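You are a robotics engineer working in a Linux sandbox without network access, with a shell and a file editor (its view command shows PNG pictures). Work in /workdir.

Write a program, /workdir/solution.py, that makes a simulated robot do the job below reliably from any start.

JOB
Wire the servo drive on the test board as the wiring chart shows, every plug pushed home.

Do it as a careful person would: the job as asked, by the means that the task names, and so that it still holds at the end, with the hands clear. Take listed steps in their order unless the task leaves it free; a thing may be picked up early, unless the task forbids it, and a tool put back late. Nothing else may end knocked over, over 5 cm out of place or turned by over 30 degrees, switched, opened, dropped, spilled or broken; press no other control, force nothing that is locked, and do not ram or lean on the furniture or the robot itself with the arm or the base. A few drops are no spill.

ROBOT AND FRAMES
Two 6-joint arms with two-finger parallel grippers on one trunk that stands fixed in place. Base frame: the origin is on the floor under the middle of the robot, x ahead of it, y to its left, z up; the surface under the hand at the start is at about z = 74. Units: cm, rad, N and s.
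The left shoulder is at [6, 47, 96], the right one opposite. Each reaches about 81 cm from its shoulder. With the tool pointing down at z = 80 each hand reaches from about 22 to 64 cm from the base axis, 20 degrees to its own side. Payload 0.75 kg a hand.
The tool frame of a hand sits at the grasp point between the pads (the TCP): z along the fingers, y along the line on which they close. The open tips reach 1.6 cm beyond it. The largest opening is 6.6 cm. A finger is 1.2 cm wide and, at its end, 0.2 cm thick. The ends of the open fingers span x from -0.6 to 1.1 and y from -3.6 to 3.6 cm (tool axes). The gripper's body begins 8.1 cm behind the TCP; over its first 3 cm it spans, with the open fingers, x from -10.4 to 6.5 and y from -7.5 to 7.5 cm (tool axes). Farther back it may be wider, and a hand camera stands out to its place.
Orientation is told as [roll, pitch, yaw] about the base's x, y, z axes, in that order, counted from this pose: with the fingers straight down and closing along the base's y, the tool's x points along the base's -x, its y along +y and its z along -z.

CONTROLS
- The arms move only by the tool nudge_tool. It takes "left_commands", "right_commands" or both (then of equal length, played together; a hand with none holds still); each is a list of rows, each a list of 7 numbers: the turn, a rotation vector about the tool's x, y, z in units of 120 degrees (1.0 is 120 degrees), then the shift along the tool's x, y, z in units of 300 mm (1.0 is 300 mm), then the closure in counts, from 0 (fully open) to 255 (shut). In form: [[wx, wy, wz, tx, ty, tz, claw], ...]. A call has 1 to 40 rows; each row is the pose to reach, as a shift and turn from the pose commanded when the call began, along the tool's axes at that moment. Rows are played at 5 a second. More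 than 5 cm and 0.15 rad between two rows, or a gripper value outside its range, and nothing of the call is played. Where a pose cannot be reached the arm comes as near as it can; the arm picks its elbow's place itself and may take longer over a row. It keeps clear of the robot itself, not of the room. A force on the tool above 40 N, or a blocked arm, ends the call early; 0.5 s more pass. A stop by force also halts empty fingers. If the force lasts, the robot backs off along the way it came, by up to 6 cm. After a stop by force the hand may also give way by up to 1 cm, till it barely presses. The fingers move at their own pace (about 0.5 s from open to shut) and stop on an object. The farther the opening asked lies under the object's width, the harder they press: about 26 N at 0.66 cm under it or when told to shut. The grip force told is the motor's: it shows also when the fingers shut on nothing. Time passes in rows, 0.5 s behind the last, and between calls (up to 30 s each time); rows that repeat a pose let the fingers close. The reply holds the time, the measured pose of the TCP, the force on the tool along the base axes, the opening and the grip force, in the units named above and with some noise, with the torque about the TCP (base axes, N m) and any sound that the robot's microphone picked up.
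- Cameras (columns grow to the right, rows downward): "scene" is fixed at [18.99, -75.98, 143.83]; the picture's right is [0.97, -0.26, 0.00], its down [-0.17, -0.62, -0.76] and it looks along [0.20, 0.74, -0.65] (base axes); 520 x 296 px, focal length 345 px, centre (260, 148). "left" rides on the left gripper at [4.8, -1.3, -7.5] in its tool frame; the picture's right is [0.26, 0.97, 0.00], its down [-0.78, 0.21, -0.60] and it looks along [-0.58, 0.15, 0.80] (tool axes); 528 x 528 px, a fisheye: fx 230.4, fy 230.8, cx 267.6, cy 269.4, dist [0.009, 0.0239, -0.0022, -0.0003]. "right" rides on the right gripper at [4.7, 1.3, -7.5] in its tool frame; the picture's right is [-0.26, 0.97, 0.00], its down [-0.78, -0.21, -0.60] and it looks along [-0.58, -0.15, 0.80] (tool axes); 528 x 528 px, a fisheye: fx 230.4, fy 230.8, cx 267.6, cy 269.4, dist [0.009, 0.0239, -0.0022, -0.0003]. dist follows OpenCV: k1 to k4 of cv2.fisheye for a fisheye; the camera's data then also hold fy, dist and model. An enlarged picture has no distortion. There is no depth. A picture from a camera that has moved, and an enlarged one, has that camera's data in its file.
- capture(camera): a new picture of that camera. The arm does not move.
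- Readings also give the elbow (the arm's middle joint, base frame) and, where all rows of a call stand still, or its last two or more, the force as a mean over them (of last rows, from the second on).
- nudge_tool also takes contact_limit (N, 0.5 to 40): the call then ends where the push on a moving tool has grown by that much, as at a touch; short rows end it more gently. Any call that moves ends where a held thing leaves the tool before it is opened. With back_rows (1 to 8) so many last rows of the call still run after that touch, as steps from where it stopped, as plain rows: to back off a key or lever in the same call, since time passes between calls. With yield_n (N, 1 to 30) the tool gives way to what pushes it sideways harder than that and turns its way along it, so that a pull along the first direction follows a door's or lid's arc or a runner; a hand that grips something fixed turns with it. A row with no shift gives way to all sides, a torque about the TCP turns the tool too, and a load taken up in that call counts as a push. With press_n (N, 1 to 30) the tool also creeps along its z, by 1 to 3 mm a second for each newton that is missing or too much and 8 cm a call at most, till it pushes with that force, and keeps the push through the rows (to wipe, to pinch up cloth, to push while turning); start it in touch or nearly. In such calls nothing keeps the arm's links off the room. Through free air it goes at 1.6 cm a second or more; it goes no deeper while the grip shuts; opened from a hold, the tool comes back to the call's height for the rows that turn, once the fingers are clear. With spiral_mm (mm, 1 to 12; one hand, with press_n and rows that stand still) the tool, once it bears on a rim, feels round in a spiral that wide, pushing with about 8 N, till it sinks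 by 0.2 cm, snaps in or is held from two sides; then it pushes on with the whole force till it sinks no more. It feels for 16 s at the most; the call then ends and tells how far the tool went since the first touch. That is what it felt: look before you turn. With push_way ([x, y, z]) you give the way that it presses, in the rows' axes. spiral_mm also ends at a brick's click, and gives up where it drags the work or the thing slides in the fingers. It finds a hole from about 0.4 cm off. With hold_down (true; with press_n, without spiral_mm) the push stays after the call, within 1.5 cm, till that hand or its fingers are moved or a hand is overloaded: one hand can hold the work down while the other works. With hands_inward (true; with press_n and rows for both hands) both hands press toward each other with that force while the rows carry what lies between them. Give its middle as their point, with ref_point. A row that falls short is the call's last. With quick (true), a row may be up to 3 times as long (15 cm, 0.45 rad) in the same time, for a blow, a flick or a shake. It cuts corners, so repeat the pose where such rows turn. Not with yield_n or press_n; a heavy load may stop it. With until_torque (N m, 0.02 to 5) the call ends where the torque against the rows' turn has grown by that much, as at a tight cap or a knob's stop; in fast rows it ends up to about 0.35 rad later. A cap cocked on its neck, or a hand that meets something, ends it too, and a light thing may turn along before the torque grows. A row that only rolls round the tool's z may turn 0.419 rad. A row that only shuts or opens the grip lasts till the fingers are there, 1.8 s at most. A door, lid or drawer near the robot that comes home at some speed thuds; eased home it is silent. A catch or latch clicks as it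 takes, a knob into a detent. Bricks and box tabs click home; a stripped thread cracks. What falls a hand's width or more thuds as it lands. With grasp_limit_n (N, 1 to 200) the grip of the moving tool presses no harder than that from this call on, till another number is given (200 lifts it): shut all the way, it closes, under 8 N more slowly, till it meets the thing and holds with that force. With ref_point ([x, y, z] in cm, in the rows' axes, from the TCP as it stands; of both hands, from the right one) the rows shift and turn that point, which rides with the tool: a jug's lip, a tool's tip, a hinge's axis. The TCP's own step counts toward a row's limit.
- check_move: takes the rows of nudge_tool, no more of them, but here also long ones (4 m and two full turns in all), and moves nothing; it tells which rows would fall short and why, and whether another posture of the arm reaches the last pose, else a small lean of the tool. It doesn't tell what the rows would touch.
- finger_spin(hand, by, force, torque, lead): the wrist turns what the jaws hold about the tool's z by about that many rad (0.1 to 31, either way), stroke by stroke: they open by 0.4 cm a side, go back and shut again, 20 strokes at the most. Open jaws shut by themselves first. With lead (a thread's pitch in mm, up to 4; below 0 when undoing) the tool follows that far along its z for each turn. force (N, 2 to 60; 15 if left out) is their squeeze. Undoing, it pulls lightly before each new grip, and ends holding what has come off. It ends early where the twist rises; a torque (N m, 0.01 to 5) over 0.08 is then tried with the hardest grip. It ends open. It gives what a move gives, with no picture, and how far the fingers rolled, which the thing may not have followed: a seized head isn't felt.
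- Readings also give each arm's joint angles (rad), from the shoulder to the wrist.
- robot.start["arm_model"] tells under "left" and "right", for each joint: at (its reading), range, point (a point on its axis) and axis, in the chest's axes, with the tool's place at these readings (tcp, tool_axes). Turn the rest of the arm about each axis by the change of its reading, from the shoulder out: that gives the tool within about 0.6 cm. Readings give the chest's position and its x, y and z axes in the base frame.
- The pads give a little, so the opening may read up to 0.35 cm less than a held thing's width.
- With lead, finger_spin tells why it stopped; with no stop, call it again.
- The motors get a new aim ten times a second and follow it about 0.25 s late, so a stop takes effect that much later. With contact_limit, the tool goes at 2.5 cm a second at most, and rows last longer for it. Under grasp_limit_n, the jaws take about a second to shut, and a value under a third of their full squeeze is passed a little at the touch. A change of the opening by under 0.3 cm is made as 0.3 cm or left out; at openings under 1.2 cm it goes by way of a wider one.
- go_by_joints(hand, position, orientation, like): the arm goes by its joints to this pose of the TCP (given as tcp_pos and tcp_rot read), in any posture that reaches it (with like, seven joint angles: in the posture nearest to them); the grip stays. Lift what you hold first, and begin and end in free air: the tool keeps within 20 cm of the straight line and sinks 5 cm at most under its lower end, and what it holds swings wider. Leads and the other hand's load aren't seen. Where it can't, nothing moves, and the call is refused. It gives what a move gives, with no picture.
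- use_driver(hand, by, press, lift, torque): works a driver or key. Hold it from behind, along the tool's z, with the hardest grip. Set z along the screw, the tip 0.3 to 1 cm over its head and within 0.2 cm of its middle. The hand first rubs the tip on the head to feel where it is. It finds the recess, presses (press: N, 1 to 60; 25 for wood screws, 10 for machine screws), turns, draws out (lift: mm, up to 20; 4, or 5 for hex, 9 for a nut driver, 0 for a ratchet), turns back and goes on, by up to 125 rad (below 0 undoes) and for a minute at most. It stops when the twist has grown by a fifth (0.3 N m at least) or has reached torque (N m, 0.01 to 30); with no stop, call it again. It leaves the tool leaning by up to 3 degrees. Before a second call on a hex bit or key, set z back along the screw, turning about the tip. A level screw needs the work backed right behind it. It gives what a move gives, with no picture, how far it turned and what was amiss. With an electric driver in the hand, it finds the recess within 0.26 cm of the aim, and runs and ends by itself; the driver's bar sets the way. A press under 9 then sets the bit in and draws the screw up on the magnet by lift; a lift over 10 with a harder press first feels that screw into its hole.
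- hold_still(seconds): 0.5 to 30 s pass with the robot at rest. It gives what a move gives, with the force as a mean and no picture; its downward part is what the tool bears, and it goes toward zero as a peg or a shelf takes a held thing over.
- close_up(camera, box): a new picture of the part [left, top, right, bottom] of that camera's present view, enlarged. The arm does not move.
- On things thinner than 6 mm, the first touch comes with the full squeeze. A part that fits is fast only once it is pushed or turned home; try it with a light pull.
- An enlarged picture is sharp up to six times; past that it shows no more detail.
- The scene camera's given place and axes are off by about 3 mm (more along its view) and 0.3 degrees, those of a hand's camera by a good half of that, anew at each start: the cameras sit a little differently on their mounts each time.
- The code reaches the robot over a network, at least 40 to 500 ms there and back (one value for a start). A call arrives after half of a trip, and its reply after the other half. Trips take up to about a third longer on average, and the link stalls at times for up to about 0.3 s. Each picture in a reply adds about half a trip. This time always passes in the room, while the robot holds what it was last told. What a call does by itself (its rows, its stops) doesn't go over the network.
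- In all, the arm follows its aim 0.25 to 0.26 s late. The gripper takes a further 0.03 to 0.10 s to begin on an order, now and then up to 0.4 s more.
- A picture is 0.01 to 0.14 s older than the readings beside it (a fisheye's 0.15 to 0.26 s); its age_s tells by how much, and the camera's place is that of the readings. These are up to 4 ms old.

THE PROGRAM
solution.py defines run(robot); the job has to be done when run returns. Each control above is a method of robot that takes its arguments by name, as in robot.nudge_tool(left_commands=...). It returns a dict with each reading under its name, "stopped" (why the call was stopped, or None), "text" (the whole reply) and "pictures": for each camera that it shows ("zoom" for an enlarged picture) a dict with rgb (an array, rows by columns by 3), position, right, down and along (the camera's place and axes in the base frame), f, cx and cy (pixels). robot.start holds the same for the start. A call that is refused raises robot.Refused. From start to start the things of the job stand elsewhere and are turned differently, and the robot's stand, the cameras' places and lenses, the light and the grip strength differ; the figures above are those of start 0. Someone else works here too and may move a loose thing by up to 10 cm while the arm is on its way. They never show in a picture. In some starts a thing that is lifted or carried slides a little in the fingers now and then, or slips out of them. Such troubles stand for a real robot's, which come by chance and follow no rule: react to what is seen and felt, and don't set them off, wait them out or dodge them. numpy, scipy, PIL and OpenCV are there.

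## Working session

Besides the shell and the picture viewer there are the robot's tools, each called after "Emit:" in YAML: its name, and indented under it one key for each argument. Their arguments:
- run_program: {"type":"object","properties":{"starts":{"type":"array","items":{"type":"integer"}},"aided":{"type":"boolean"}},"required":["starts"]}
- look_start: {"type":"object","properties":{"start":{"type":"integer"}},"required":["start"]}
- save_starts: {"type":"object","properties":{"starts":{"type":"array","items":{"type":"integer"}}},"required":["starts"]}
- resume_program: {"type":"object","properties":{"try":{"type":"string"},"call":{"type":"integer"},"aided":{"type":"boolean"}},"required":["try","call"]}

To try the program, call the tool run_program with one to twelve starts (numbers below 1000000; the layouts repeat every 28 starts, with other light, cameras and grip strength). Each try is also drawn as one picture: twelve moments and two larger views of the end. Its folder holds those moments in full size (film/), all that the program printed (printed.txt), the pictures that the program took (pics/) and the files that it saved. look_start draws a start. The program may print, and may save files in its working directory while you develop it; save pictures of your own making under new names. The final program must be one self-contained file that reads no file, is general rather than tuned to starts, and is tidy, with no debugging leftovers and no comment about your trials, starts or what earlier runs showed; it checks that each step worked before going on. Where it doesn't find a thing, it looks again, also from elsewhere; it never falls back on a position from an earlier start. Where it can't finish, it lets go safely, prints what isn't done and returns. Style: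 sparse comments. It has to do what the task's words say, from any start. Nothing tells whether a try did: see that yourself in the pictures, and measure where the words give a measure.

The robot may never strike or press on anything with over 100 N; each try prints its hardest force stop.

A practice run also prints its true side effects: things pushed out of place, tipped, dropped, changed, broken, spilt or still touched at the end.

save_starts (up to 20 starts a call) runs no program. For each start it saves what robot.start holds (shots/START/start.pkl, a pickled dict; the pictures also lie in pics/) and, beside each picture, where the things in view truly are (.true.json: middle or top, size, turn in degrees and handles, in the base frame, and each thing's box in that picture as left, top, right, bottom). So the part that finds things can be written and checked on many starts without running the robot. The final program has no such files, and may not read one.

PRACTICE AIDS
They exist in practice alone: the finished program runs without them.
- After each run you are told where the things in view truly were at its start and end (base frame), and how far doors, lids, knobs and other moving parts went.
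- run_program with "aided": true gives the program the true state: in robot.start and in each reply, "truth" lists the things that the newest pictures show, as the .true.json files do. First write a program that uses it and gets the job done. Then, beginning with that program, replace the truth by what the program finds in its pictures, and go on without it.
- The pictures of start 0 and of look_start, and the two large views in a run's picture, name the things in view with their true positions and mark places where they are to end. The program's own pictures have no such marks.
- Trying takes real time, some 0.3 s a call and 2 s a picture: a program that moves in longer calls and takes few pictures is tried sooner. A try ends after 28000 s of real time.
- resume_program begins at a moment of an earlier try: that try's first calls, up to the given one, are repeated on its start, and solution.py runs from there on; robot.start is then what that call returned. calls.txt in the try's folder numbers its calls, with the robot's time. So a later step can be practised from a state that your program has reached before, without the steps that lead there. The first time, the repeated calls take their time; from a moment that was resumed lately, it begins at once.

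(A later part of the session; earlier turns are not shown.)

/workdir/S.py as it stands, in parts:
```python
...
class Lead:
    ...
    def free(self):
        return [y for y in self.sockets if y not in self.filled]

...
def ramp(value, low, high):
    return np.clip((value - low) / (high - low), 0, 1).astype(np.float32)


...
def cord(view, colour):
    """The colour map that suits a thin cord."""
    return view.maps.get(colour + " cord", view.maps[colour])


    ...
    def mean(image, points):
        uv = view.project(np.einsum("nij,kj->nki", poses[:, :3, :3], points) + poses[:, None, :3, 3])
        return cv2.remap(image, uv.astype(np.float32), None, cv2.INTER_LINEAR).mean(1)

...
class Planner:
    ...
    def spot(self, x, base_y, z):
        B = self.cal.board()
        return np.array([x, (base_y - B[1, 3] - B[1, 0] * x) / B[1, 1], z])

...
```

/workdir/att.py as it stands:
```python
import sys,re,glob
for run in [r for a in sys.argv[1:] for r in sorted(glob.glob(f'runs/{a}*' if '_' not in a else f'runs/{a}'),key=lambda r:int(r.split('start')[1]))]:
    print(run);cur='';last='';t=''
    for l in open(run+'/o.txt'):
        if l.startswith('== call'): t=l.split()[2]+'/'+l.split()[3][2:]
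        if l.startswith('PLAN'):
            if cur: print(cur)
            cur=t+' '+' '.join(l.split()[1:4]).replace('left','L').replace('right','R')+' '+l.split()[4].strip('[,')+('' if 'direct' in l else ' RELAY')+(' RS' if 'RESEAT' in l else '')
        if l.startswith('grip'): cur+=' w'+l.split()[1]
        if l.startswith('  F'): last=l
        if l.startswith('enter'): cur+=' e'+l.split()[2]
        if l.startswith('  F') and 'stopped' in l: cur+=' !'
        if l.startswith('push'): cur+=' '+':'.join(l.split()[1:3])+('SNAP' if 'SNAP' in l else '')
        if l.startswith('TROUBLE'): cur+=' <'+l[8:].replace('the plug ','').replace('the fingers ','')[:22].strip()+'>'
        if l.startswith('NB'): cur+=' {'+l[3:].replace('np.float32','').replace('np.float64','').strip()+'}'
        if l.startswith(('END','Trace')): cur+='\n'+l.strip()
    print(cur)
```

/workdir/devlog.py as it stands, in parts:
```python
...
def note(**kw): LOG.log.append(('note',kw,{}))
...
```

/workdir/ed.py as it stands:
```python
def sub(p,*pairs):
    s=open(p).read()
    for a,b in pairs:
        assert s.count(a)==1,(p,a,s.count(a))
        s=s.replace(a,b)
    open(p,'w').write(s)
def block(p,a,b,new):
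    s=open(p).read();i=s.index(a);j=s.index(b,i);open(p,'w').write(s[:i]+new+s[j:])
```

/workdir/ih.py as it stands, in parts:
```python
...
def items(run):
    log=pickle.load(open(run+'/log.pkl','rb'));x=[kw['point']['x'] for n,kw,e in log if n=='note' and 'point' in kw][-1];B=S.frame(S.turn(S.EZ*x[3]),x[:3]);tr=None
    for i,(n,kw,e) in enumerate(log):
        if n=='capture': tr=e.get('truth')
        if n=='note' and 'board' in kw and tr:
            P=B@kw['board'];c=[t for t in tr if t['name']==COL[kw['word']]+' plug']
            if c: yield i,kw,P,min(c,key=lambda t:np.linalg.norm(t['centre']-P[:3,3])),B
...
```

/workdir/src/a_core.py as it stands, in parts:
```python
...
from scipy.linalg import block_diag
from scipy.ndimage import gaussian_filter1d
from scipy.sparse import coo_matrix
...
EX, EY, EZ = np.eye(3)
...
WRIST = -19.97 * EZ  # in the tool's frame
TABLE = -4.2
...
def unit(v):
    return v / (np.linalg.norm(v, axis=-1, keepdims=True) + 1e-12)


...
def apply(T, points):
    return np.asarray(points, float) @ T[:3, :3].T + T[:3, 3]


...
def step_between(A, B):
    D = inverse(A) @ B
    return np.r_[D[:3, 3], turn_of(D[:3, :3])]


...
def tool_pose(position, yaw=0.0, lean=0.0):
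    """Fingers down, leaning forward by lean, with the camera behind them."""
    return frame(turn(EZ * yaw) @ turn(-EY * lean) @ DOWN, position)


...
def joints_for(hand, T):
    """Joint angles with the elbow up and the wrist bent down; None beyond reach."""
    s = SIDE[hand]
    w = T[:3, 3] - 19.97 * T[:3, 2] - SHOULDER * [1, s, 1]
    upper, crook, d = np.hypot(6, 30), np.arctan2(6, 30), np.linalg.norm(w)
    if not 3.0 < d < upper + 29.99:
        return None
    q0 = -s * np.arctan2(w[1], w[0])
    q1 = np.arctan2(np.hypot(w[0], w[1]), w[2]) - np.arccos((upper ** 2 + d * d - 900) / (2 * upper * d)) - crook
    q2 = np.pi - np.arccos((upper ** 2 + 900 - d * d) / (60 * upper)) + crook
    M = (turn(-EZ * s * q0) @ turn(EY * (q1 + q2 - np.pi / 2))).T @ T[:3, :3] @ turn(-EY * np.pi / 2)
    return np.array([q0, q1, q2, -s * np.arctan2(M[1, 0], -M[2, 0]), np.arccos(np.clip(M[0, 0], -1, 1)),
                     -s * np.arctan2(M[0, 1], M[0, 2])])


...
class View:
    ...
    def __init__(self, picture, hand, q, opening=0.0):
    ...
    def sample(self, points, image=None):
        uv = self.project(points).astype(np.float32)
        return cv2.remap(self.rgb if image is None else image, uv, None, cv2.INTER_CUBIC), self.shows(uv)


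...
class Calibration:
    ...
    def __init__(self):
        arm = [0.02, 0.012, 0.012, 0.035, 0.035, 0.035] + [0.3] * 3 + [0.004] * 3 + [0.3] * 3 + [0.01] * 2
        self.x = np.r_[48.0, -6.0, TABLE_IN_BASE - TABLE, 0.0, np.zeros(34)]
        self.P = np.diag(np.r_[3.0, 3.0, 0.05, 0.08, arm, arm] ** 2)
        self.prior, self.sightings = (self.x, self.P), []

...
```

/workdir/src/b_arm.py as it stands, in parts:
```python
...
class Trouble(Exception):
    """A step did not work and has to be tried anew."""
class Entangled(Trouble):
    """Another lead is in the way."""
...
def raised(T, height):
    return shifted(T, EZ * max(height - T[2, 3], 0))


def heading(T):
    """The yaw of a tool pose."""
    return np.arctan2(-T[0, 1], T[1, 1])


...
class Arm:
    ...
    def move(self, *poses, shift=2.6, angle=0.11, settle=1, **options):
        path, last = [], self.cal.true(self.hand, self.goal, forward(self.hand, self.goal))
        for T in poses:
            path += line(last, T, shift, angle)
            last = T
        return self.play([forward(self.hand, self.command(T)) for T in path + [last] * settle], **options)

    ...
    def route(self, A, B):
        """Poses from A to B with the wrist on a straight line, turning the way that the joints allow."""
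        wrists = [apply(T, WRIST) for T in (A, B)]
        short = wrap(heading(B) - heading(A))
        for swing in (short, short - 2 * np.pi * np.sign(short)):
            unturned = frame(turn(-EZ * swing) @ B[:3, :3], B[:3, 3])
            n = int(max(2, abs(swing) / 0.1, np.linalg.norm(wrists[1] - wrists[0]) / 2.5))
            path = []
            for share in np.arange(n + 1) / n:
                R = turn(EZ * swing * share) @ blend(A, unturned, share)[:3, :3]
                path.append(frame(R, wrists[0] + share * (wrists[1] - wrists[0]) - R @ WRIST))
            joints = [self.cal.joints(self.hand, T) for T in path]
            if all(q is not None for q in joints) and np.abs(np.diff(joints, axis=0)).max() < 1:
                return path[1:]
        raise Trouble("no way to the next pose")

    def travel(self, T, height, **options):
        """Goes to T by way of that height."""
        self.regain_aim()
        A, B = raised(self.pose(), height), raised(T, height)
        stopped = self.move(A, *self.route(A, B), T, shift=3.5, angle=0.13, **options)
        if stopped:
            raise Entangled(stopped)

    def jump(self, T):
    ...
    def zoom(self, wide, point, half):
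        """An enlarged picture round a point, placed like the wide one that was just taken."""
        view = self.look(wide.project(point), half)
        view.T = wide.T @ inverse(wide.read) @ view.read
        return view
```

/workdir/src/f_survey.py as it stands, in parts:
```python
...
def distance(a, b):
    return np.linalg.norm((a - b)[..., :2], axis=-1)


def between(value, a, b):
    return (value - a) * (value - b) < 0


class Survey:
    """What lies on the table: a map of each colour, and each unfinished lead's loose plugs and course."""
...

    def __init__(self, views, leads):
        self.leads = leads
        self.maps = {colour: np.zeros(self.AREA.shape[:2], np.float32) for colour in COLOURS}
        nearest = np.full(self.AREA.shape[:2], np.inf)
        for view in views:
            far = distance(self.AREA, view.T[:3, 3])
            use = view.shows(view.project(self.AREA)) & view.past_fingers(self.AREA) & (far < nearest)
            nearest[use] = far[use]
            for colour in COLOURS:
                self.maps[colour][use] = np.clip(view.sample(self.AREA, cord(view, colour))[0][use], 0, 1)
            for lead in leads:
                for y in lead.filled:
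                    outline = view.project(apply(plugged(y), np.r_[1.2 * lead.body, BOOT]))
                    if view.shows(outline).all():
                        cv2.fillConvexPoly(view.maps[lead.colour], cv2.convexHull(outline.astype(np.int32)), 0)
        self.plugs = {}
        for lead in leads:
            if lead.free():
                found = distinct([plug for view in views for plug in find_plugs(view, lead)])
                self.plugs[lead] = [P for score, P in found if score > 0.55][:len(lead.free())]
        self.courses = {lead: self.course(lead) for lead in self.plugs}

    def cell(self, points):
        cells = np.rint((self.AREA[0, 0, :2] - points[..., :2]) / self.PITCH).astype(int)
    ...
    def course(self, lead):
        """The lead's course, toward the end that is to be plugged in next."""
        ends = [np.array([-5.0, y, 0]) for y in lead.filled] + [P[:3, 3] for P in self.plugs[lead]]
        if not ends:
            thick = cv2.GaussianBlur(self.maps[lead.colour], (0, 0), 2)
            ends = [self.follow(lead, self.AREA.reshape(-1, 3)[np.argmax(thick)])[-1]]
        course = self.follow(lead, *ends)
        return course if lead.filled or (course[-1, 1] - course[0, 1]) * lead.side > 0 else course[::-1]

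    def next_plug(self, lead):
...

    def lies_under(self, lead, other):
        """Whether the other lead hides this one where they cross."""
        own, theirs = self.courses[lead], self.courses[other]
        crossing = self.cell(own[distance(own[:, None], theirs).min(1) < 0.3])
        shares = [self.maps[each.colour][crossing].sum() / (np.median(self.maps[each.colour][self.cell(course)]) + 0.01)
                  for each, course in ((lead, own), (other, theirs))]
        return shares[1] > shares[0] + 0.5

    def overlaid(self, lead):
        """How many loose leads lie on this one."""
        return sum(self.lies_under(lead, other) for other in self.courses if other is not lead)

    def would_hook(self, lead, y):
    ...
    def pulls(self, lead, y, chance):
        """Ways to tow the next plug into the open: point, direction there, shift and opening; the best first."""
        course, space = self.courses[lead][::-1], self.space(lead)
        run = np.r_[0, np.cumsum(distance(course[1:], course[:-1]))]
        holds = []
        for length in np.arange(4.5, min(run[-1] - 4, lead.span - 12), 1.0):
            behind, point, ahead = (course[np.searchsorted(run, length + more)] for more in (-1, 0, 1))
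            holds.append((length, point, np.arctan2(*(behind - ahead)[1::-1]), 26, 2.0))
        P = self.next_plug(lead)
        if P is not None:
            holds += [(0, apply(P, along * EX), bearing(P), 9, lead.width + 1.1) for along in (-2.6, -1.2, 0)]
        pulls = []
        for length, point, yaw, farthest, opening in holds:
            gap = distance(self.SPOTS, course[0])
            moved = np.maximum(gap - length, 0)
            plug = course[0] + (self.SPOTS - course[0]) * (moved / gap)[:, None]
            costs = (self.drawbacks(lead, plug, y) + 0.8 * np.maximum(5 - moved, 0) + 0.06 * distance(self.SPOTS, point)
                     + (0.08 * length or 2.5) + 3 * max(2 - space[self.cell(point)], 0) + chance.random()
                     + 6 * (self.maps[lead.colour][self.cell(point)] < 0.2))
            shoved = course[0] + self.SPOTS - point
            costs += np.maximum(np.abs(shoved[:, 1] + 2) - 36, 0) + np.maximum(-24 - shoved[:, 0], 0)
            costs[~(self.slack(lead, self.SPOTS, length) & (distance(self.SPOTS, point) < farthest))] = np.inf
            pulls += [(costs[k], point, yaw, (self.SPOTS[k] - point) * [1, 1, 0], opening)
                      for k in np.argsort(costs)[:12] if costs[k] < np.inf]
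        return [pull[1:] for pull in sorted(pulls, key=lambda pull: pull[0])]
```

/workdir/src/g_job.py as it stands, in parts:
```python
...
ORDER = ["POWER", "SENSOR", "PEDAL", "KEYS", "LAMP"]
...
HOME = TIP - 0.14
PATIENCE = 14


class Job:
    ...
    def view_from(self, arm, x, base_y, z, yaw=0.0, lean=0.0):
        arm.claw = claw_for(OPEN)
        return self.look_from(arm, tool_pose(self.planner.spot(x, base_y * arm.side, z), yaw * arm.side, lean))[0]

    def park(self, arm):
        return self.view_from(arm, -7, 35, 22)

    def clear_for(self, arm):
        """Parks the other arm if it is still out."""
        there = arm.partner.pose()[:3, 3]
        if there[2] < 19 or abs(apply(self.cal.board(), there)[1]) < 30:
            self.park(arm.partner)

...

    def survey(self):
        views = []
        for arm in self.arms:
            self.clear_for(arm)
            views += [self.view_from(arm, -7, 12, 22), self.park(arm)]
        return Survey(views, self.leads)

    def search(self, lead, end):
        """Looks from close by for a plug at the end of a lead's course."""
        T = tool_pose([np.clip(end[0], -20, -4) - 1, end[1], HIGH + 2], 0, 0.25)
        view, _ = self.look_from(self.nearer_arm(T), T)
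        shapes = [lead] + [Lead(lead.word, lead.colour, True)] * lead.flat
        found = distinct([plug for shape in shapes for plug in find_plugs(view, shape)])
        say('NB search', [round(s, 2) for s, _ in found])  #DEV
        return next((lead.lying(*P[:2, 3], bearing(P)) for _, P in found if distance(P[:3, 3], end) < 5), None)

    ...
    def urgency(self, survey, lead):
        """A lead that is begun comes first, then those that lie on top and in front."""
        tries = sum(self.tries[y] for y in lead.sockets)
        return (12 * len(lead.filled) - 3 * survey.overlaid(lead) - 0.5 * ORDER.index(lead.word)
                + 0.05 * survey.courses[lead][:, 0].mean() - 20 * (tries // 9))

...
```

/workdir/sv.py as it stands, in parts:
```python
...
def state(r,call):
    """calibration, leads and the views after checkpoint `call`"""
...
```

```bash
cd /workdir && python3 att.py 021 022 023 024 025 | grep -E " e[-0-9.]+" | awk '{n=0; for(i=1;i<=NF;i++) if($i ~ /^e[-0-9]/) n++; print $2, n, ($0 ~ /does not go/)}' | sort | uniq -c; python3 att.py 021 022 023 024 025 | grep -E "^runs|( e[-0-9.]+){3}" | grep -B1 " e" | cut -c1-150
```

```text
    145 black 1 0
     13 black 2 0
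      1 black 3 0
      1 black 5 0
      1 black 6 0
      2 black 6 1
     48 blue 1 0
     47 green 1 0
      1 green 3 0
     40 red 1 0
      5 red 2 0
      1 red 3 0
     72 yellow 1 0
      7 yellow 2 0
      2 yellow 6 1
runs/022_start1
625/956 black 25.87 L 0.5 w2.1 {draw 47 0} e-0.2 e0.01 e-0.05 e-0.06 e-0.05 e0.36 18:0.82SNAP {search []}
runs/022_start2
57/106 yellow 4.6 L 0.5 w1.54 e-0.57 e-0.36 e-0.22 e-0.66 e-0.6 e-0.59 <does not go in>
--
runs/022_start6
550/1008 black 25.87 L 0.5 w2.08 {draw 47 0} e-0.21 e-0.29 e0.24 e-0.3 e0.28 ! 36:0.57
--
runs/023_start10
245/472 green -4.6 R 0.72 w1.44 e0.03 e-0.03 e0.54 ! 37:0.88
runs/023_start11
65/117 black 9.2 L 0.4 w2.14 e0.07 e0.16 e-0.0 e-0.02 e0.22 e-0.01 <does not go in>
--
runs/023_start14
320/556 red -35.53 R 0.5 w1.48 {draw -51 0} e-0.01 e0.02 e0.3 ! 27:0.85
--
runs/023_start19
27/60 black 25.87 L 0.5 w2.3 e0.19 e0.23 e0.26 ! 37:0.68
223/391 yellow 20.87 L 0.15 w1.49 e-0.16 e-0.19 e-0.18 e-0.2 e-0.2 e-0.18 <does not go in>
--
runs/025_start18
27/67 black 25.87 L 0.5 w2.09 e0.11 e0.09 e0.14 e0.11 e0.12 e0.12 <does not go in>
```

```bash
cd /workdir && python3 - <<'E'
from ed import *
block('src/f_survey.py','    def lies_under(self, lead, other):','    def overlaid(self, lead):','''    def trace(self, lead, details):
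        """Closely spaced points along the whole lead, and how much of its width shows at each (0 to 1)."""
        course = self.courses[lead]
        ways = unit(np.gradient(course, axis=0))
        course = np.r_[course[:1] - 1.4 * ways[0], course, course[-1:] + 1.4 * ways[-1]]
        run = lengths(course)
        points = np.stack([np.interp(np.arange(0, run[-1], 0.08), run, axis) for axis in course.T], -1)
        across = np.linspace(-0.5, 0.5, 21)[:, None] * np.cross(EZ, unit(np.gradient(points, axis=0)))[:, None]
        widths, nearest = np.zeros(len(points)), np.full(len(points), np.inf)
        for view in details:
            seen, inside = view.sample(points[:, None] + across, ramp(cord(view, lead.colour), 0.3, 0.6))
            far = distance(points, view.T[:3, 3])
            use = inside.all(1) & (far < nearest)
            nearest[use], widths[use] = far[use], seen[use].sum(1)
        shown = np.clip(widths / (np.median(widths) + 0.1), 0, 1)
        # A plug is too wide to be hidden; it counts as lying under a cord that runs on unbroken.
        for P in self.plugs[lead]:
            shown[distance(points, P[:3, 3]) < 1.9] = 0.55
        return points, shown

    def lies_under(self, lead, other):
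        """Whether the other lead hides this one at any place where they meet."""
        (own, own_shown), (theirs, their_shown) = self.traces[lead], self.traces[other]
        close = distance(own[:, None], theirs) < 0.3
        meetings, count = label(close.any(1))
        for k in range(1, count + 1):
            here = meetings == k
            if lead.colour < other.colour: note(cross=(lead.colour, other.colour, own[here].mean(0), own_shown[here].min(), their_shown[close[here].any(0)].min()))  #DEV
            if own_shown[here].min() < min(0.8, their_shown[close[here].any(0)].min() - 0.05):
                return True
        return False

''')
sub('src/f_survey.py',("def __init__(self, views, leads):","def __init__(self, views, details, leads):"),
("""        self.courses = {lead: self.course(lead) for lead in self.plugs}
""","""        self.courses = {lead: self.course(lead) for lead in self.plugs}
        self.traces = {lead: self.trace(lead, details) for lead, course in self.courses.items() if len(course) > 4}
"""),
("        return sum(self.lies_under(lead, other) for other in self.courses if other is not lead)\n",
"""        return sum(self.lies_under(lead, other) for other in self.traces if other is not lead and lead in self.traces)

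    def hangs(self, lead):
        \"\"\"Whether one end of a loose lead has slid over the table's edge.\"\"\"
        return not lead.filled and len(self.plugs[lead]) == 1 and at_edge(self.courses[lead][0])
"""),
("""        return course if lead.filled or (course[-1, 1] - course[0, 1]) * lead.side > 0 else course[::-1]
""","""        outward = (course[-1, 1] - course[0, 1]) * lead.side > 0 and not (len(ends) == 1 and at_edge(course[-1]))
        return course if lead.filled or outward else course[::-1]
"""),
("def between(value, a, b):","""def lengths(course):
    return np.r_[0, np.cumsum(distance(course[1:], course[:-1]))]


def at_edge(point):
    return point[0] < -24.5 or abs(point[1] + 2) > 38.5


def between(value, a, b):"""),
("        run = np.r_[0, np.cumsum(distance(course[1:], course[:-1]))]\n","        run = lengths(course)\n"))
sub('src/a_core.py',("from scipy.ndimage import gaussian_filter1d","from scipy.ndimage import gaussian_filter1d, label"))
block('src/g_job.py','    def survey(self):','    def search(self, lead, end):','''    def survey(self):
        views, details = [], []
        for arm, base_y in product(self.arms, (12, PARKED)):
            self.clear_for(arm)
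            views.append(self.view_from(arm, -7, base_y, 22))
            if sum(bool(lead.free()) for lead in self.leads) > 1:
                details.append(arm.zoom(views[-1], self.planner.spot(-14, base_y * arm.side, TABLE), 105))
                note(detail=details[-1].T)  #DEV
        return Survey(views, details, self.leads)

''')
sub('src/g_job.py',("return self.view_from(arm, -7, 35, 22)","return self.view_from(arm, -7, PARKED, 22)"),("PATIENCE = 14\n","PATIENCE = 14\nPARKED = 35\n"),
("""        \"\"\"A lead that is begun comes first, then those that lie on top and in front.\"\"\"""","""        \"\"\"A lead that may fall comes first, then those that lie on top, are begun or lie in front.\"\"\""""),
("""        return (12 * len(lead.filled) - 3 * survey.overlaid(lead) - 0.5 * ORDER.index(lead.word)
                + 0.05""","""        return (30 * survey.hangs(lead) - 8 * survey.overlaid(lead) + 5 * len(lead.filled) - 0.5 * ORDER.index(lead.word)
                + 0.05"""))
sub('src/b_arm.py',("turning the way that the joints allow.","turning the way that the joints allow; or None."),
("""            n = int(max(2, abs(swing) / 0.1, np.linalg.norm(wrists[1] - wrists[0]) / 2.5))
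""","""            tilt = np.linalg.norm(step_between(A, unturned)[3:])
            n = int(max(2, abs(swing) / 0.1, tilt / 0.1, np.linalg.norm(wrists[1] - wrists[0]) / 2.5))
"""),
("""        raise Trouble("no way to the next pose")

    def travel""","""        return None

    def travel"""),
("""        \"\"\"Goes to T by way of that height.\"\"\"""","""        \"\"\"Goes to T by way of that height, and with the fingers upright if the wrist would flip otherwise.\"\"\""""),
("""        stopped = self.move(A, *self.route(A, B), T, shift=3.5, angle=0.13, **options)
        if stopped:
            raise Entangled(stopped)
""","""        upright = [raised(tool_pose(apply(P, WRIST) + WRIST, heading(P)), height) for P in (A, B)]
        for stops in ([A, B], [A, *upright, B]):
            legs = [self.route(*leg) for leg in zip(stops, stops[1:])]
            if all(legs):
                if self.move(A, *sum(legs, []), T, shift=3.5, angle=0.13, **options):
                    raise Entangled(self.stopped)
                return
        raise Trouble("no way to the next pose")
"""))
E
cat ed.py; grep -n "def overlaid" -B3 -A4 src/f_survey.py; python3 build.py devlog.py; ls sv*.py; cat sv.py | head -40
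```

```text
def sub(p,*pairs):
    s=open(p).read()
    for a,b in pairs:
        assert s.count(a)==1,(p,a,s.count(a))
        s=s.replace(a,b)
    open(p,'w').write(s)
def block(p,a,b,new):
    s=open(p).read();i=s.index(a);j=s.index(b,i);open(p,'w').write(s[:i]+new+s[j:])
123-                return True
124-        return False
125-
126:    def overlaid(self, lead):
127-        """How many loose leads lie on this one."""
128-        return sum(self.lies_under(lead, other) for other in self.traces if other is not lead and lead in self.traces)
129-
130-    def hangs(self, lead):
sv.py
sv2.py
sv3.py
import sys,time,S
from dev import *
S.VERBOSE=False
BGR=dict(black=(90,90,90),yellow=(0,200,220),blue=(220,90,30),green=(40,190,40),red=(30,30,220))
cache={}
def getlog(r):
    r='runs/'+r.replace('s','_start')
    if r not in cache: cache[r]=load(r)
    return cache[r]
def state(r,call):
    """calibration, leads and the views after checkpoint `call`"""
    log=getlog(r);n=-1;pt=None;vs=[];last=None
    for name,kw,e in log:
        if name!='note': n+=1
        if name=='note' and 'point' in kw:
            if pt is not None: break
            if n>=call:
                pt=kw['point'];cal=S.Calibration();cal.x,cal.P=pt['x'].copy(),pt['P'].copy();gains={h:a['gains'] for h,a in zip(S.SIDE,pt['arms'])}
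        if 'left_tcp_pos' in e: last=e
        if pt is not None and name=='capture':
            h=kw['camera'];q=S.joints_for(h,S.read_pose(last,h));v=S.View(withrgb(e['pictures'][h]),h,q,last[h+'_gripper_width'])
            v.T=cal.camera(v);v.seat=S.inverse(cal.true(h,q,S.read_pose(last,h)))@v.T
            g=S.table_gains(v);gains[h]=gains[h] if g is None else g;v.maps=S.colour_maps(v.rgb,gains[h]);cal.observe(v);v.truth=last.get('truth');v.n=n;vs.append(v)
    leads=[]
    for w,c,f in pt['leads']: leads.append(S.Lead(w,c));leads[-1].filled=dict(f)
    return cal,leads,vs
def draw(sv,k=3,txt=''):
    im=np.zeros(sv.AREA.shape,np.float32)
    for c,m in sv.maps.items(): im+=m[...,None]*BGR[c]
    im=cv2.resize(np.clip(im,0,255).astype(np.uint8),None,fx=k,fy=k,interpolation=cv2.INTER_LINEAR)
    px=lambda P:(((sv.AREA[0,0,:2]-np.asarray(P)[...,:2])/sv.PITCH+.5)*k)[...,::-1].astype(np.int32)
    for l,c in sv.courses.items():
        cv2.polylines(im,[px(c)],False,(255,255,255),1);cv2.circle(im,tuple(map(int,px(c[-1]))),5,(255,0,255),1)
        for P in sv.plugs[l]: cv2.polylines(im,[px(S.apply(P,[[-1.6,-1,0],[1.6,-1,0],[2.6,0,0],[1.6,1,0],[-1.6,1,0]]))],True,(255,255,0),1)
    cv2.putText(im,txt,(3,im.shape[0]-6),0,0.5,(255,255,255),1);cv2.line(im,(0,0),(im.shape[1],0),(255,255,255))
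    return im,px
if __name__=='__main__':
    ims=[]
    for a in sys.argv[1:]:
        r,c=a.split(':');cal,leads,vs=state(r,int(c));t=time.time();sv=S.Survey(vs[:4],leads)
```

```bash
cd /workdir && sed -i 's/S.Survey(vs\[:4\],leads)/S.Survey(vs[:4],vs[:4],leads)/' sv.py && python3 - <<'E'
import S,time
from sv import *
S.note=lambda **k: print('   ',k['cross'][:2],k['cross'][2][:2],np.array(k['cross'][3:]))
for r,c in (('025s18',27),('025s18',164),('025s23',27),('025s18',243)):
    cal,leads,vs=state(r,c);vs=[v for v in vs if v.T[2,3]>25][-4:] if c==243 and 0 else vs[(c==243):][:4];t=time.time();sv=S.Survey(vs,vs,leads)
    print(r,c,[(l.colour,sv.overlaid(l),sv.hangs(l)) for l in sv.courses],time.time()-t)
E
```

```text
    ('black', 'blue') [-9.463 14.609] [0.728 0.   ]
    ('green', 'yellow') [-18.807 -15.049] [0.624 0.   ]
    ('blue', 'green') [-12.772  -5.29 ] [0.    0.447]
025s18 27 [('black', 0, False), ('yellow', 1, False), ('red', 0, False), ('green', 0, False), ('blue', 2, False)] 5.011729001998901
    ('green', 'yellow') [-18.844 -14.85 ] [0.602 0.   ]
025s18 164 [('yellow', 1, False), ('red', 0, False), ('green', 0, False), ('blue', 0, False)] 3.39555025100708
    ('black', 'yellow') [ -6.466 -10.319] [0.37 0.  ]
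    ('black', 'yellow') [-6.262 -3.855] [0.41 0.  ]
    ('black', 'yellow') [-7.225  7.099] [0.    0.888]
    ('blue', 'red') [-13.855  -7.638] [0.802 0.   ]
025s23 27 [('black', 1, False), ('yellow', 1, False), ('red', 1, False), ('green', 0, False), ('blue', 0, False)] 5.210951328277588
    ('red', 'yellow') [-23.045  11.27 ] [0.999 0.945]
    ('green', 'yellow') [-22.941   6.925] [1. 0.]
    ('green', 'red') [-23.501   6.925] [0.444 0.   ]
    ('blue', 'yellow') [-8.476 22.565] [0.    0.652]
025s18 243 [('yellow', 1, False), ('red', 1, False), ('green', 0, np.True_), ('blue', 1, False)] 2.933873414993286
```

Emit:
run_program:
  starts: [15,18,19,20,21,23,24,25,26,27]
  aided: true

```text
start 15: the program ran to its end; ended at 953 s after 582 calls; force stops 1, the hardest at 46 N; side effects: none; picture: runs/026_start15/film.png
truly, at the start (base frame, cm): black lead middle [40.0, 6.9, 74.3]; black plug middle [38.3, 26.1, 74.7], turned 5.0 degrees; black plug middle [41.6, -12.3, 74.7], turned -175.0 degrees; yellow lead middle [36.9, -18.7, 74.3]; yellow plug middle [35.6, 0.6, 74.7], turned 4.0 degrees; yellow plug middle [38.0, -38.0, 74.7], turned -176.0 degrees; blue lead middle [34.1, 10.5, 74.4]; blue plug middle [33.5, 29.9, 74.8], turned 1.0 degrees; blue plug middle [35.6, -8.7, 74.8], turned -171.0 degrees; green lead middle [31.1, -17.7, 74.4]; green plug middle [29.6, 1.9, 74.8], turned 4.0 degrees; green plug middle [32.3, -37.2, 74.8], turned -176.0 degrees; red lead middle [31.1, 4.5, 74.3]; red plug middle [27.3, 30.4, 74.8], turned 8.0 degrees; red plug middle [34.6, -21.4, 74.8], turned -172.0 degrees
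truly, at the end (base frame, cm): black lead middle [36.2, 16.3, 76.3]; black plug middle [45.7, 24.6, 78.3], turned -93.0 degrees; black plug middle [45.8, 7.8, 78.2], turned -90.0 degrees; yellow lead middle [37.6, 14.2, 77.9]; yellow plug middle [45.7, 19.5, 78.2], turned -92.0 degrees; yellow plug middle [45.8, 3.2, 78.1], turned -89.0 degrees; blue lead middle [35.9, -17.3, 76.2]; blue plug middle [45.8, -10.6, 78.2], turned -90.0 degrees; blue plug middle [45.8, -20.6, 78.2], turned -88.0 degrees; green lead middle [37.2, -19.0, 77.4]; green plug middle [45.7, -6.1, 78.2], turned -87.0 degrees; green plug middle [45.8, -28.5, 78.3], turned -91.0 degrees; red lead middle [35.6, -19.2, 76.6]; red plug middle [45.8, -1.4, 78.2], turned 90.0 degrees; red plug middle [45.8, -37.0, 78.2], turned 90.0 degrees

start 18: the program ran to its end; ended at 1281 s after 827 calls; force stops 0; side effects: none; picture: runs/026_start18/film.png
truly, at the start (base frame, cm): black lead middle [39.3, -5.3, 74.3]; black plug middle [36.6, 13.8, 74.8], turned 11.0 degrees; black plug middle [40.8, -24.5, 74.7], turned -176.0 degrees; yellow lead middle [29.6, -13.9, 74.3]; yellow plug middle [28.1, 5.4, 74.7], turned 4.0 degrees; yellow plug middle [31.1, -33.1, 74.7], turned -176.0 degrees; blue lead middle [37.4, 4.8, 74.3]; blue plug middle [39.7, 24.1, 74.8], turned -7.0 degrees; blue plug middle [34.6, -14.3, 74.8], turned 171.0 degrees; green lead middle [29.3, -24.4, 74.6]; green plug middle [37.3, -6.8, 74.9], turned -33.0 degrees; green plug middle [25.6, -43.4, 74.8], turned 177.0 degrees; red lead middle [25.0, -1.0, 74.3]; red plug middle [24.9, 25.1, 74.8], turned 0.0 degrees; red plug middle [24.8, -27.2, 74.8], turned 180.0 degrees
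truly, at the end (base frame, cm): black lead middle [36.2, 11.0, 76.2]; black plug middle [45.8, 19.5, 78.2], turned -90.0 degrees; black plug middle [45.8, 2.8, 78.2], turned -90.0 degrees; yellow lead middle [36.1, 6.3, 76.3]; yellow plug middle [45.8, 14.5, 78.2], turned -90.0 degrees; yellow plug middle [45.8, -1.8, 78.2], turned -90.0 degrees; blue lead middle [37.1, -26.8, 75.8]; blue plug middle [45.5, -23.6, 74.8], turned 158.0 degrees; blue plug middle [45.8, -25.4, 78.2], turned 87.0 degrees; green lead middle [37.6, -24.2, 76.0]; green plug middle [45.8, -11.1, 78.2], turned -88.0 degrees; green plug middle [45.8, -33.5, 78.1], turned -91.0 degrees; red lead middle [35.5, -24.5, 76.1]; red plug middle [45.8, -6.4, 78.2], turned -91.0 degrees; red plug middle [45.8, -42.0, 78.2], turned -91.0 degrees; wiring chart middle [69.0, -9.3, 87.3], turned -90.0 degrees
Not done: the blue lead is not home in a PEDAL socket.

start 19: the program ran to its end; ended at 802 s after 529 calls; force stops 0; side effects: none; picture: runs/026_start19/film.png
truly, at the start (base frame, cm): black lead middle [42.3, 11.0, 74.3]; black plug middle [43.4, 30.2, 74.7], turned -4.0 degrees; black plug middle [41.0, -8.3, 74.7], turned 176.0 degrees; yellow lead middle [40.3, -16.5, 74.3]; yellow plug middle [36.8, 2.5, 74.7], turned 10.0 degrees; yellow plug middle [43.7, -35.5, 74.7], turned -170.0 degrees; blue lead middle [31.8, -0.1, 74.4]; blue plug middle [30.1, 19.1, 74.8], turned 4.0 degrees; blue plug middle [33.1, -19.4, 74.8], turned -176.0 degrees; green lead middle [27.2, -15.8, 74.4]; green plug middle [28.1, 3.7, 74.8], turned -3.0 degrees; green plug middle [26.0, -35.4, 74.8], turned 177.0 degrees; red lead middle [24.1, -1.7, 74.3]; red plug middle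 [23.9, 24.4, 74.8], turned 0.0 degrees; red plug middle [24.0, -27.9, 74.8], turned -180.0 degrees
truly, at the end (base frame, cm): black lead middle [36.2, 16.0, 76.1]; black plug middle [45.8, 24.5, 78.2], turned -90.0 degrees; black plug middle [45.8, 7.8, 78.2], turned -90.0 degrees; yellow lead middle [38.7, 11.4, 76.6]; yellow plug middle [45.8, 19.5, 78.2], turned -90.0 degrees; yellow plug middle [45.8, 3.2, 78.2], turned 90.0 degrees; blue lead middle [35.6, -15.7, 76.2]; blue plug middle [45.8, -10.6, 78.2], turned -90.0 degrees; blue plug middle [45.8, -20.5, 78.2], turned -90.0 degrees; green lead middle [36.8, -17.3, 76.8]; green plug middle [45.8, -6.0, 78.2], turned -90.0 degrees; green plug middle [45.8, -28.5, 78.2], turned -90.0 degrees; red lead middle [35.5, -19.2, 76.3]; red plug middle [45.8, -1.4, 78.2], turned -90.0 degrees; red plug middle [45.8, -37.0, 78.1], turned -90.0 degrees; wiring chart middle [68.5, -5.2, 87.3], turned -89.0 degrees

start 20: the program ran to its end; ended at 1307 s after 955 calls; force stops 0; side effects: sd lamp lead a on the floor; sd lamp lead b on the floor; picture: runs/026_start20/film.png
truly, at the start (base frame, cm): black lead middle [41.1, -5.7, 74.3]; black plug middle [41.4, 13.6, 74.7], turned -1.0 degrees; black plug middle [40.7, -25.0, 74.7], turned 179.0 degrees; yellow lead middle [38.4, -18.5, 74.3]; yellow plug middle [39.1, 0.7, 74.7], turned -2.0 degrees; yellow plug middle [37.5, -37.8, 74.7], turned 178.0 degrees; blue lead middle [35.8, 0.7, 74.4]; blue plug middle [31.9, 19.7, 74.8], turned 11.0 degrees; blue plug middle [39.4, -18.3, 74.8], turned -170.0 degrees; green lead middle [28.9, -10.9, 74.4]; green plug middle [25.4, 8.4, 74.8], turned 13.0 degrees; green plug middle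 [30.6, -30.4, 74.8], turned -177.0 degrees; red lead middle [29.5, 5.0, 74.3]; red plug middle [26.3, 31.0, 74.8], turned 7.0 degrees; red plug middle [32.5, -21.0, 74.8], turned -173.0 degrees; wiring chart middle [70.3, -5.9, 87.3], turned -90.0 degrees
truly, at the end (base frame, cm): black lead middle [36.2, 16.0, 76.1]; black plug middle [45.8, 24.5, 78.2], turned -90.0 degrees; black plug middle [45.8, 7.8, 78.2], turned -90.0 degrees; yellow lead middle [36.1, 11.3, 76.2]; yellow plug middle [45.8, 19.5, 78.2], turned -90.0 degrees; yellow plug middle [45.8, 3.2, 78.1], turned -90.0 degrees; blue lead middle [35.6, -15.3, 76.2]; blue plug middle [45.8, -10.6, 78.2], turned -91.0 degrees; blue plug middle [45.8, -20.5, 78.2], turned -90.0 degrees; green lead middle [36.8, -17.3, 76.9]; green plug middle [45.8, -6.0, 78.2], turned -90.0 degrees; green plug middle [45.8, -28.5, 78.2], turned -90.0 degrees; red plug middle [26.6, 54.4, 0.8], turned -142.0 degrees
Not done: the red lead is not home in a LAMP socket.
Not done: the red lead is not home in a LAMP socket.

start 21: the program ran to its end; ended at 893 s after 577 calls; force stops 1, the hardest at 40 N; side effects: none; picture: runs/026_start21/film.png
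truly, at the start (base frame, cm): black lead middle [40.2, 13.5, 74.3]; black plug middle [39.6, 32.8, 74.7], turned 1.0 degrees; black plug middle [43.4, -5.4, 74.7], turned -163.0 degrees; yellow lead middle [38.1, -6.6, 74.3]; yellow plug middle [37.4, 12.7, 74.7], turned 0.0 degrees; yellow plug middle [39.4, -25.8, 74.7], turned -175.0 degrees; blue lead middle [34.1, 11.8, 74.3]; blue plug middle [34.0, 31.1, 74.8], turned 0.0 degrees; blue plug middle [34.3, -7.6, 74.8], turned -179.0 degrees; green lead middle [26.4, -11.1, 74.3]; green plug middle [28.4, 8.4, 74.8], turned -6.0 degrees; green plug middle [24.0, -30.6, 74.8], turned 173.0 degrees; red lead middle [27.2, 11.1, 74.5]; red plug middle [26.8, 37.0, 74.8], turned 0.0 degrees; red plug middle [35.8, -12.2, 74.8], turned -134.0 degrees; wiring chart middle [69.0, -4.3, 87.3], turned -92.0 degrees
truly, at the end (base frame, cm): black lead middle [36.2, 20.9, 76.2]; black plug middle [45.8, 29.5, 78.2], turned -90.0 degrees; black plug middle [45.7, 12.8, 78.3], turned -90.0 degrees; yellow lead middle [36.1, 16.1, 76.3]; yellow plug middle [45.8, 24.5, 78.2], turned -90.0 degrees; yellow plug middle [45.8, 8.2, 78.2], turned -90.0 degrees; blue lead middle [35.6, -11.6, 76.3]; blue plug middle [45.8, -5.7, 78.2], turned -89.0 degrees; blue plug middle [45.8, -15.6, 78.3], turned -89.0 degrees; green lead middle [36.8, -12.3, 76.9]; green plug middle [45.8, -1.0, 78.2], turned -90.0 degrees; green plug middle [45.8, -23.5, 78.2], turned -91.0 degrees; red lead middle [35.4, -14.3, 76.4]; red plug middle [45.8, 3.6, 78.2], turned -89.0 degrees; red plug middle [45.8, -32.0, 78.2], turned -90.0 degrees

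start 23: the program ran to its end; ended at 1043 s after 586 calls; force stops 3, the hardest at 42 N; side effects: none; picture: runs/026_start23/film.png
truly, at the start (base frame, cm): black lead middle [39.9, 0.6, 74.5]; black plug middle [38.1, 19.7, 74.7], turned 3.0 degrees; black plug middle [37.6, -18.1, 74.7], turned 159.0 degrees; yellow lead middle [40.8, -7.9, 74.4]; yellow plug middle [37.5, 10.7, 74.7], turned 24.0 degrees; yellow plug middle [41.8, -27.1, 74.7], turned -176.0 degrees; blue lead middle [33.4, 6.0, 74.4]; blue plug middle [33.3, 25.3, 74.8], turned 0.0 degrees; blue plug middle [32.4, -13.2, 74.8], turned 171.0 degrees; green lead middle [30.3, -11.0, 74.4]; green plug middle [30.5, 8.6, 74.8], turned -1.0 degrees; green plug middle [29.8, -30.6, 74.8], turned 179.0 degrees; red lead middle [32.3, -0.2, 74.3]; red plug middle [29.5, 25.8, 74.8], turned 6.0 degrees; red plug middle [34.7, -26.3, 74.8], turned -175.0 degrees
truly, at the end (base frame, cm): black lead middle [36.2, 16.8, 76.2]; black plug middle [45.8, 24.5, 78.2], turned -90.0 degrees; black plug middle [45.7, 7.8, 78.2], turned -90.0 degrees; yellow lead middle [37.1, 14.6, 76.4]; yellow plug middle [45.7, 19.6, 78.2], turned -93.0 degrees; yellow plug middle [45.7, 3.3, 78.2], turned -93.0 degrees; blue lead middle [35.6, -15.7, 76.2]; blue plug middle [45.8, -10.6, 78.2], turned -91.0 degrees; blue plug middle [45.8, -20.5, 78.2], turned -90.0 degrees; green lead middle [36.8, -17.8, 77.1]; green plug middle [45.7, -6.0, 78.2], turned -89.0 degrees; green plug middle [45.8, -28.5, 78.2], turned -88.0 degrees; red lead middle [35.5, -19.1, 76.3]; red plug middle [45.8, -1.4, 78.2], turned -91.0 degrees; red plug middle [45.8, -37.0, 78.2], turned -91.0 degrees

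start 24: the program ran to its end; ended at 697 s after 461 calls; force stops 0; side effects: none; picture: runs/026_start24/film.png
truly, at the start (base frame, cm): black lead middle [43.1, 6.5, 74.3]; black plug middle [42.0, 25.7, 74.7], turned 3.0 degrees; black plug middle [44.0, -12.8, 74.7], turned -177.0 degrees; yellow lead middle [35.2, -19.0, 74.3]; yellow plug middle [36.0, 0.3, 74.7], turned -1.0 degrees; yellow plug middle [34.1, -38.2, 74.7], turned 173.0 degrees; blue lead middle [38.0, -0.9, 74.4]; blue plug middle [35.4, 18.3, 74.8], turned 7.0 degrees; blue plug middle [39.5, -20.2, 74.8], turned -174.0 degrees; green lead middle [31.3, -10.7, 74.4]; green plug middle [28.6, 8.7, 74.8], turned 8.0 degrees; green plug middle [32.8, -30.2, 74.8], turned -179.0 degrees; red lead middle [25.9, 0.7, 74.3]; red plug middle [28.7, 26.7, 74.8], turned -6.0 degrees; red plug middle [22.9, -25.2, 74.8], turned 174.0 degrees; wiring chart middle [68.1, -11.7, 87.3], turned -90.0 degrees
truly, at the end (base frame, cm): black lead middle [36.2, 11.1, 76.1]; black plug middle [45.8, 19.5, 78.2], turned -90.0 degrees; black plug middle [45.8, 2.8, 78.2], turned -90.0 degrees; yellow lead middle [36.1, 6.2, 76.3]; yellow plug middle [45.8, 14.5, 78.2], turned -90.0 degrees; yellow plug middle [45.8, -1.8, 78.2], turned -90.0 degrees; blue lead middle [35.6, -20.7, 76.2]; blue plug middle [45.8, -15.6, 78.2], turned -90.0 degrees; blue plug middle [45.8, -25.5, 78.2], turned -90.0 degrees; green lead middle [36.8, -22.3, 76.8]; green plug middle [45.8, -11.0, 78.2], turned -90.0 degrees; green plug middle [45.8, -33.5, 78.2], turned -91.0 degrees; red lead middle [35.5, -24.2, 76.4]; red plug middle [45.8, -6.4, 78.2], turned -90.0 degrees; red plug middle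 [45.8, -42.0, 78.2], turned -91.0 degrees; wiring chart middle [68.1, -11.7, 87.3], turned -90.0 degrees

start 25: the program ran to its end; ended at 847 s after 573 calls; force stops 0; side effects: none; picture: runs/026_start25/film.png
truly, at the start (base frame, cm): black lead middle [39.3, 4.3, 74.3]; black plug middle [39.6, 23.6, 74.7], turned -1.0 degrees; black plug middle [39.0, -15.0, 74.7], turned 179.0 degrees; yellow lead middle [40.2, -21.2, 74.3]; yellow plug middle [43.8, -2.2, 74.7], turned -11.0 degrees; yellow plug middle [36.4, -40.1, 74.7], turned 169.0 degrees; blue lead middle [33.0, 10.9, 74.4]; blue plug middle [32.7, 30.2, 74.8], turned 0.0 degrees; blue plug middle [33.0, -8.5, 74.8], turned -179.0 degrees; green lead middle [31.8, -4.6, 74.4]; green plug middle [31.6, 15.0, 74.8], turned 0.0 degrees; green plug middle [31.7, -24.2, 74.8], turned -180.0 degrees; red lead middle [26.0, 3.0, 74.3]; red plug middle [27.0, 29.1, 74.8], turned -3.0 degrees; red plug middle [24.7, -23.2, 74.8], turned 178.0 degrees; wiring chart middle [69.5, -1.0, 87.3], turned -90.0 degrees
truly, at the end (base frame, cm): black lead middle [36.2, 16.0, 76.2]; black plug middle [45.8, 24.5, 78.2], turned -90.0 degrees; black plug middle [45.8, 7.8, 78.2], turned -90.0 degrees; yellow lead middle [36.1, 11.1, 76.3]; yellow plug middle [45.8, 19.5, 78.2], turned -90.0 degrees; yellow plug middle [45.8, 3.2, 78.2], turned -90.0 degrees; blue lead middle [38.1, -20.5, 76.2]; blue plug middle [45.8, -10.7, 78.2], turned -89.0 degrees; blue plug middle [45.8, -20.5, 78.2], turned -89.0 degrees; green lead middle [38.2, -18.5, 75.8]; green plug middle [45.8, -6.0, 78.2], turned -90.0 degrees; green plug middle [45.8, -28.5, 78.2], turned 95.0 degrees; red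 lead middle [35.6, -19.2, 75.9]; red plug middle [45.8, -1.4, 78.2], turned -91.0 degrees; red plug middle [45.8, -37.0, 78.2], turned -90.0 degrees

start 26: the program ran to its end; ended at 922 s after 488 calls; force stops 0; side effects: none; picture: runs/026_start26/film.png
truly, at the start (base frame, cm): black lead middle [45.4, 3.1, 74.3]; black plug middle [42.9, 22.2, 74.7], turned 7.0 degrees; black plug middle [47.9, -16.1, 74.7], turned -173.0 degrees; yellow lead middle [44.1, -4.4, 74.3]; yellow plug middle [42.0, 14.8, 74.7], turned 6.0 degrees; yellow plug middle [46.2, -23.6, 74.7], turned -174.0 degrees; blue lead middle [38.8, 10.1, 74.4]; blue plug middle [38.5, 29.5, 74.8], turned 1.0 degrees; blue plug middle [38.8, -9.2, 74.8], turned -179.0 degrees; green lead middle [34.4, -8.0, 74.4]; green plug middle [34.4, 11.6, 74.8], turned 0.0 degrees; green plug middle [34.1, -27.6, 74.8], turned 180.0 degrees; red lead middle [30.4, 1.7, 74.3]; red plug middle [30.2, 27.9, 74.8], turned 0.0 degrees; red plug middle [30.4, -24.4, 74.8], turned -180.0 degrees
truly, at the end (base frame, cm): black lead middle [41.9, 20.0, 76.7]; black plug middle [50.8, 29.5, 78.2], turned -90.0 degrees; black plug middle [50.7, 12.7, 78.2], turned -88.0 degrees; yellow lead middle [41.2, 16.7, 76.4]; yellow plug middle [50.8, 24.5, 78.2], turned -91.0 degrees; yellow plug middle [50.8, 8.2, 78.2], turned -90.0 degrees; blue lead middle [40.6, -10.8, 76.2]; blue plug middle [50.8, -5.6, 78.2], turned -90.0 degrees; blue plug middle [50.8, -15.5, 78.2], turned -90.0 degrees; green lead middle [41.8, -12.3, 76.9]; green plug middle [50.8, -1.0, 78.2], turned -91.0 degrees; green plug middle [50.8, -23.5, 78.2], turned -90.0 degrees; red lead middle [40.5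, -14.3, 76.5]; red plug middle [50.8, 3.6, 78.3], turned -89.0 degrees; red plug middle [50.8, -32.0, 78.2], turned -90.0 degrees

start 27: the program ran to its end; ended at 747 s after 466 calls; force stops 0; side effects: none; picture: runs/026_start27/film.png
truly, at the start (base frame, cm): black lead middle [38.4, -1.0, 74.5]; black plug middle [37.9, 18.3, 74.7], turned -7.0 degrees; black plug middle [39.6, -20.2, 74.7], turned 180.0 degrees; yellow lead middle [35.9, -14.1, 74.3]; yellow plug middle [38.8, 4.7, 74.7], turned 2.0 degrees; yellow plug middle [31.9, -32.9, 74.7], turned 172.0 degrees; blue lead middle [34.2, 8.2, 74.4]; blue plug middle [35.0, 27.5, 74.8], turned 0.0 degrees; blue plug middle [31.2, -10.9, 74.8], turned 167.0 degrees; green lead middle [29.4, -20.5, 74.4]; green plug middle [30.7, -0.9, 74.8], turned -5.0 degrees; green plug middle [27.9, -40.0, 74.8], turned 176.0 degrees; red lead middle [27.0, -1.3, 74.3]; red plug middle [29.1, 24.7, 74.8], turned -5.0 degrees; red plug middle [24.6, -27.4, 74.8], turned 175.0 degrees; wiring chart middle [69.7, -10.4, 87.3], turned -90.0 degrees
truly, at the end (base frame, cm): black lead middle [36.2, 16.0, 76.2]; black plug middle [45.8, 24.5, 78.2], turned -90.0 degrees; black plug middle [45.8, 7.8, 78.2], turned -90.0 degrees; yellow lead middle [36.2, 11.0, 76.0]; yellow plug middle [45.8, 19.5, 78.2], turned -90.0 degrees; yellow plug middle [45.8, 3.2, 78.1], turned -89.0 degrees; blue lead middle [35.6, -15.7, 76.1]; blue plug middle [45.8, -10.6, 78.2], turned -91.0 degrees; blue plug middle [45.8, -20.5, 78.1], turned -91.0 degrees; green lead middle [37.0, -17.2, 76.1]; green plug middle [45.8, -6.0, 78.2], turned -91.0 degrees; green plug middle [45.8, -28.5, 78.1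], turned -90.0 degrees; red lead middle [35.7, -19.1, 75.9]; red plug middle [45.8, -1.4, 78.2], turned -91.0 degrees; red plug middle [45.8, -37.0, 78.2], turned -91.0 degrees; wiring chart middle [69.7, -10.4, 87.3], turned -90.0 degrees
```

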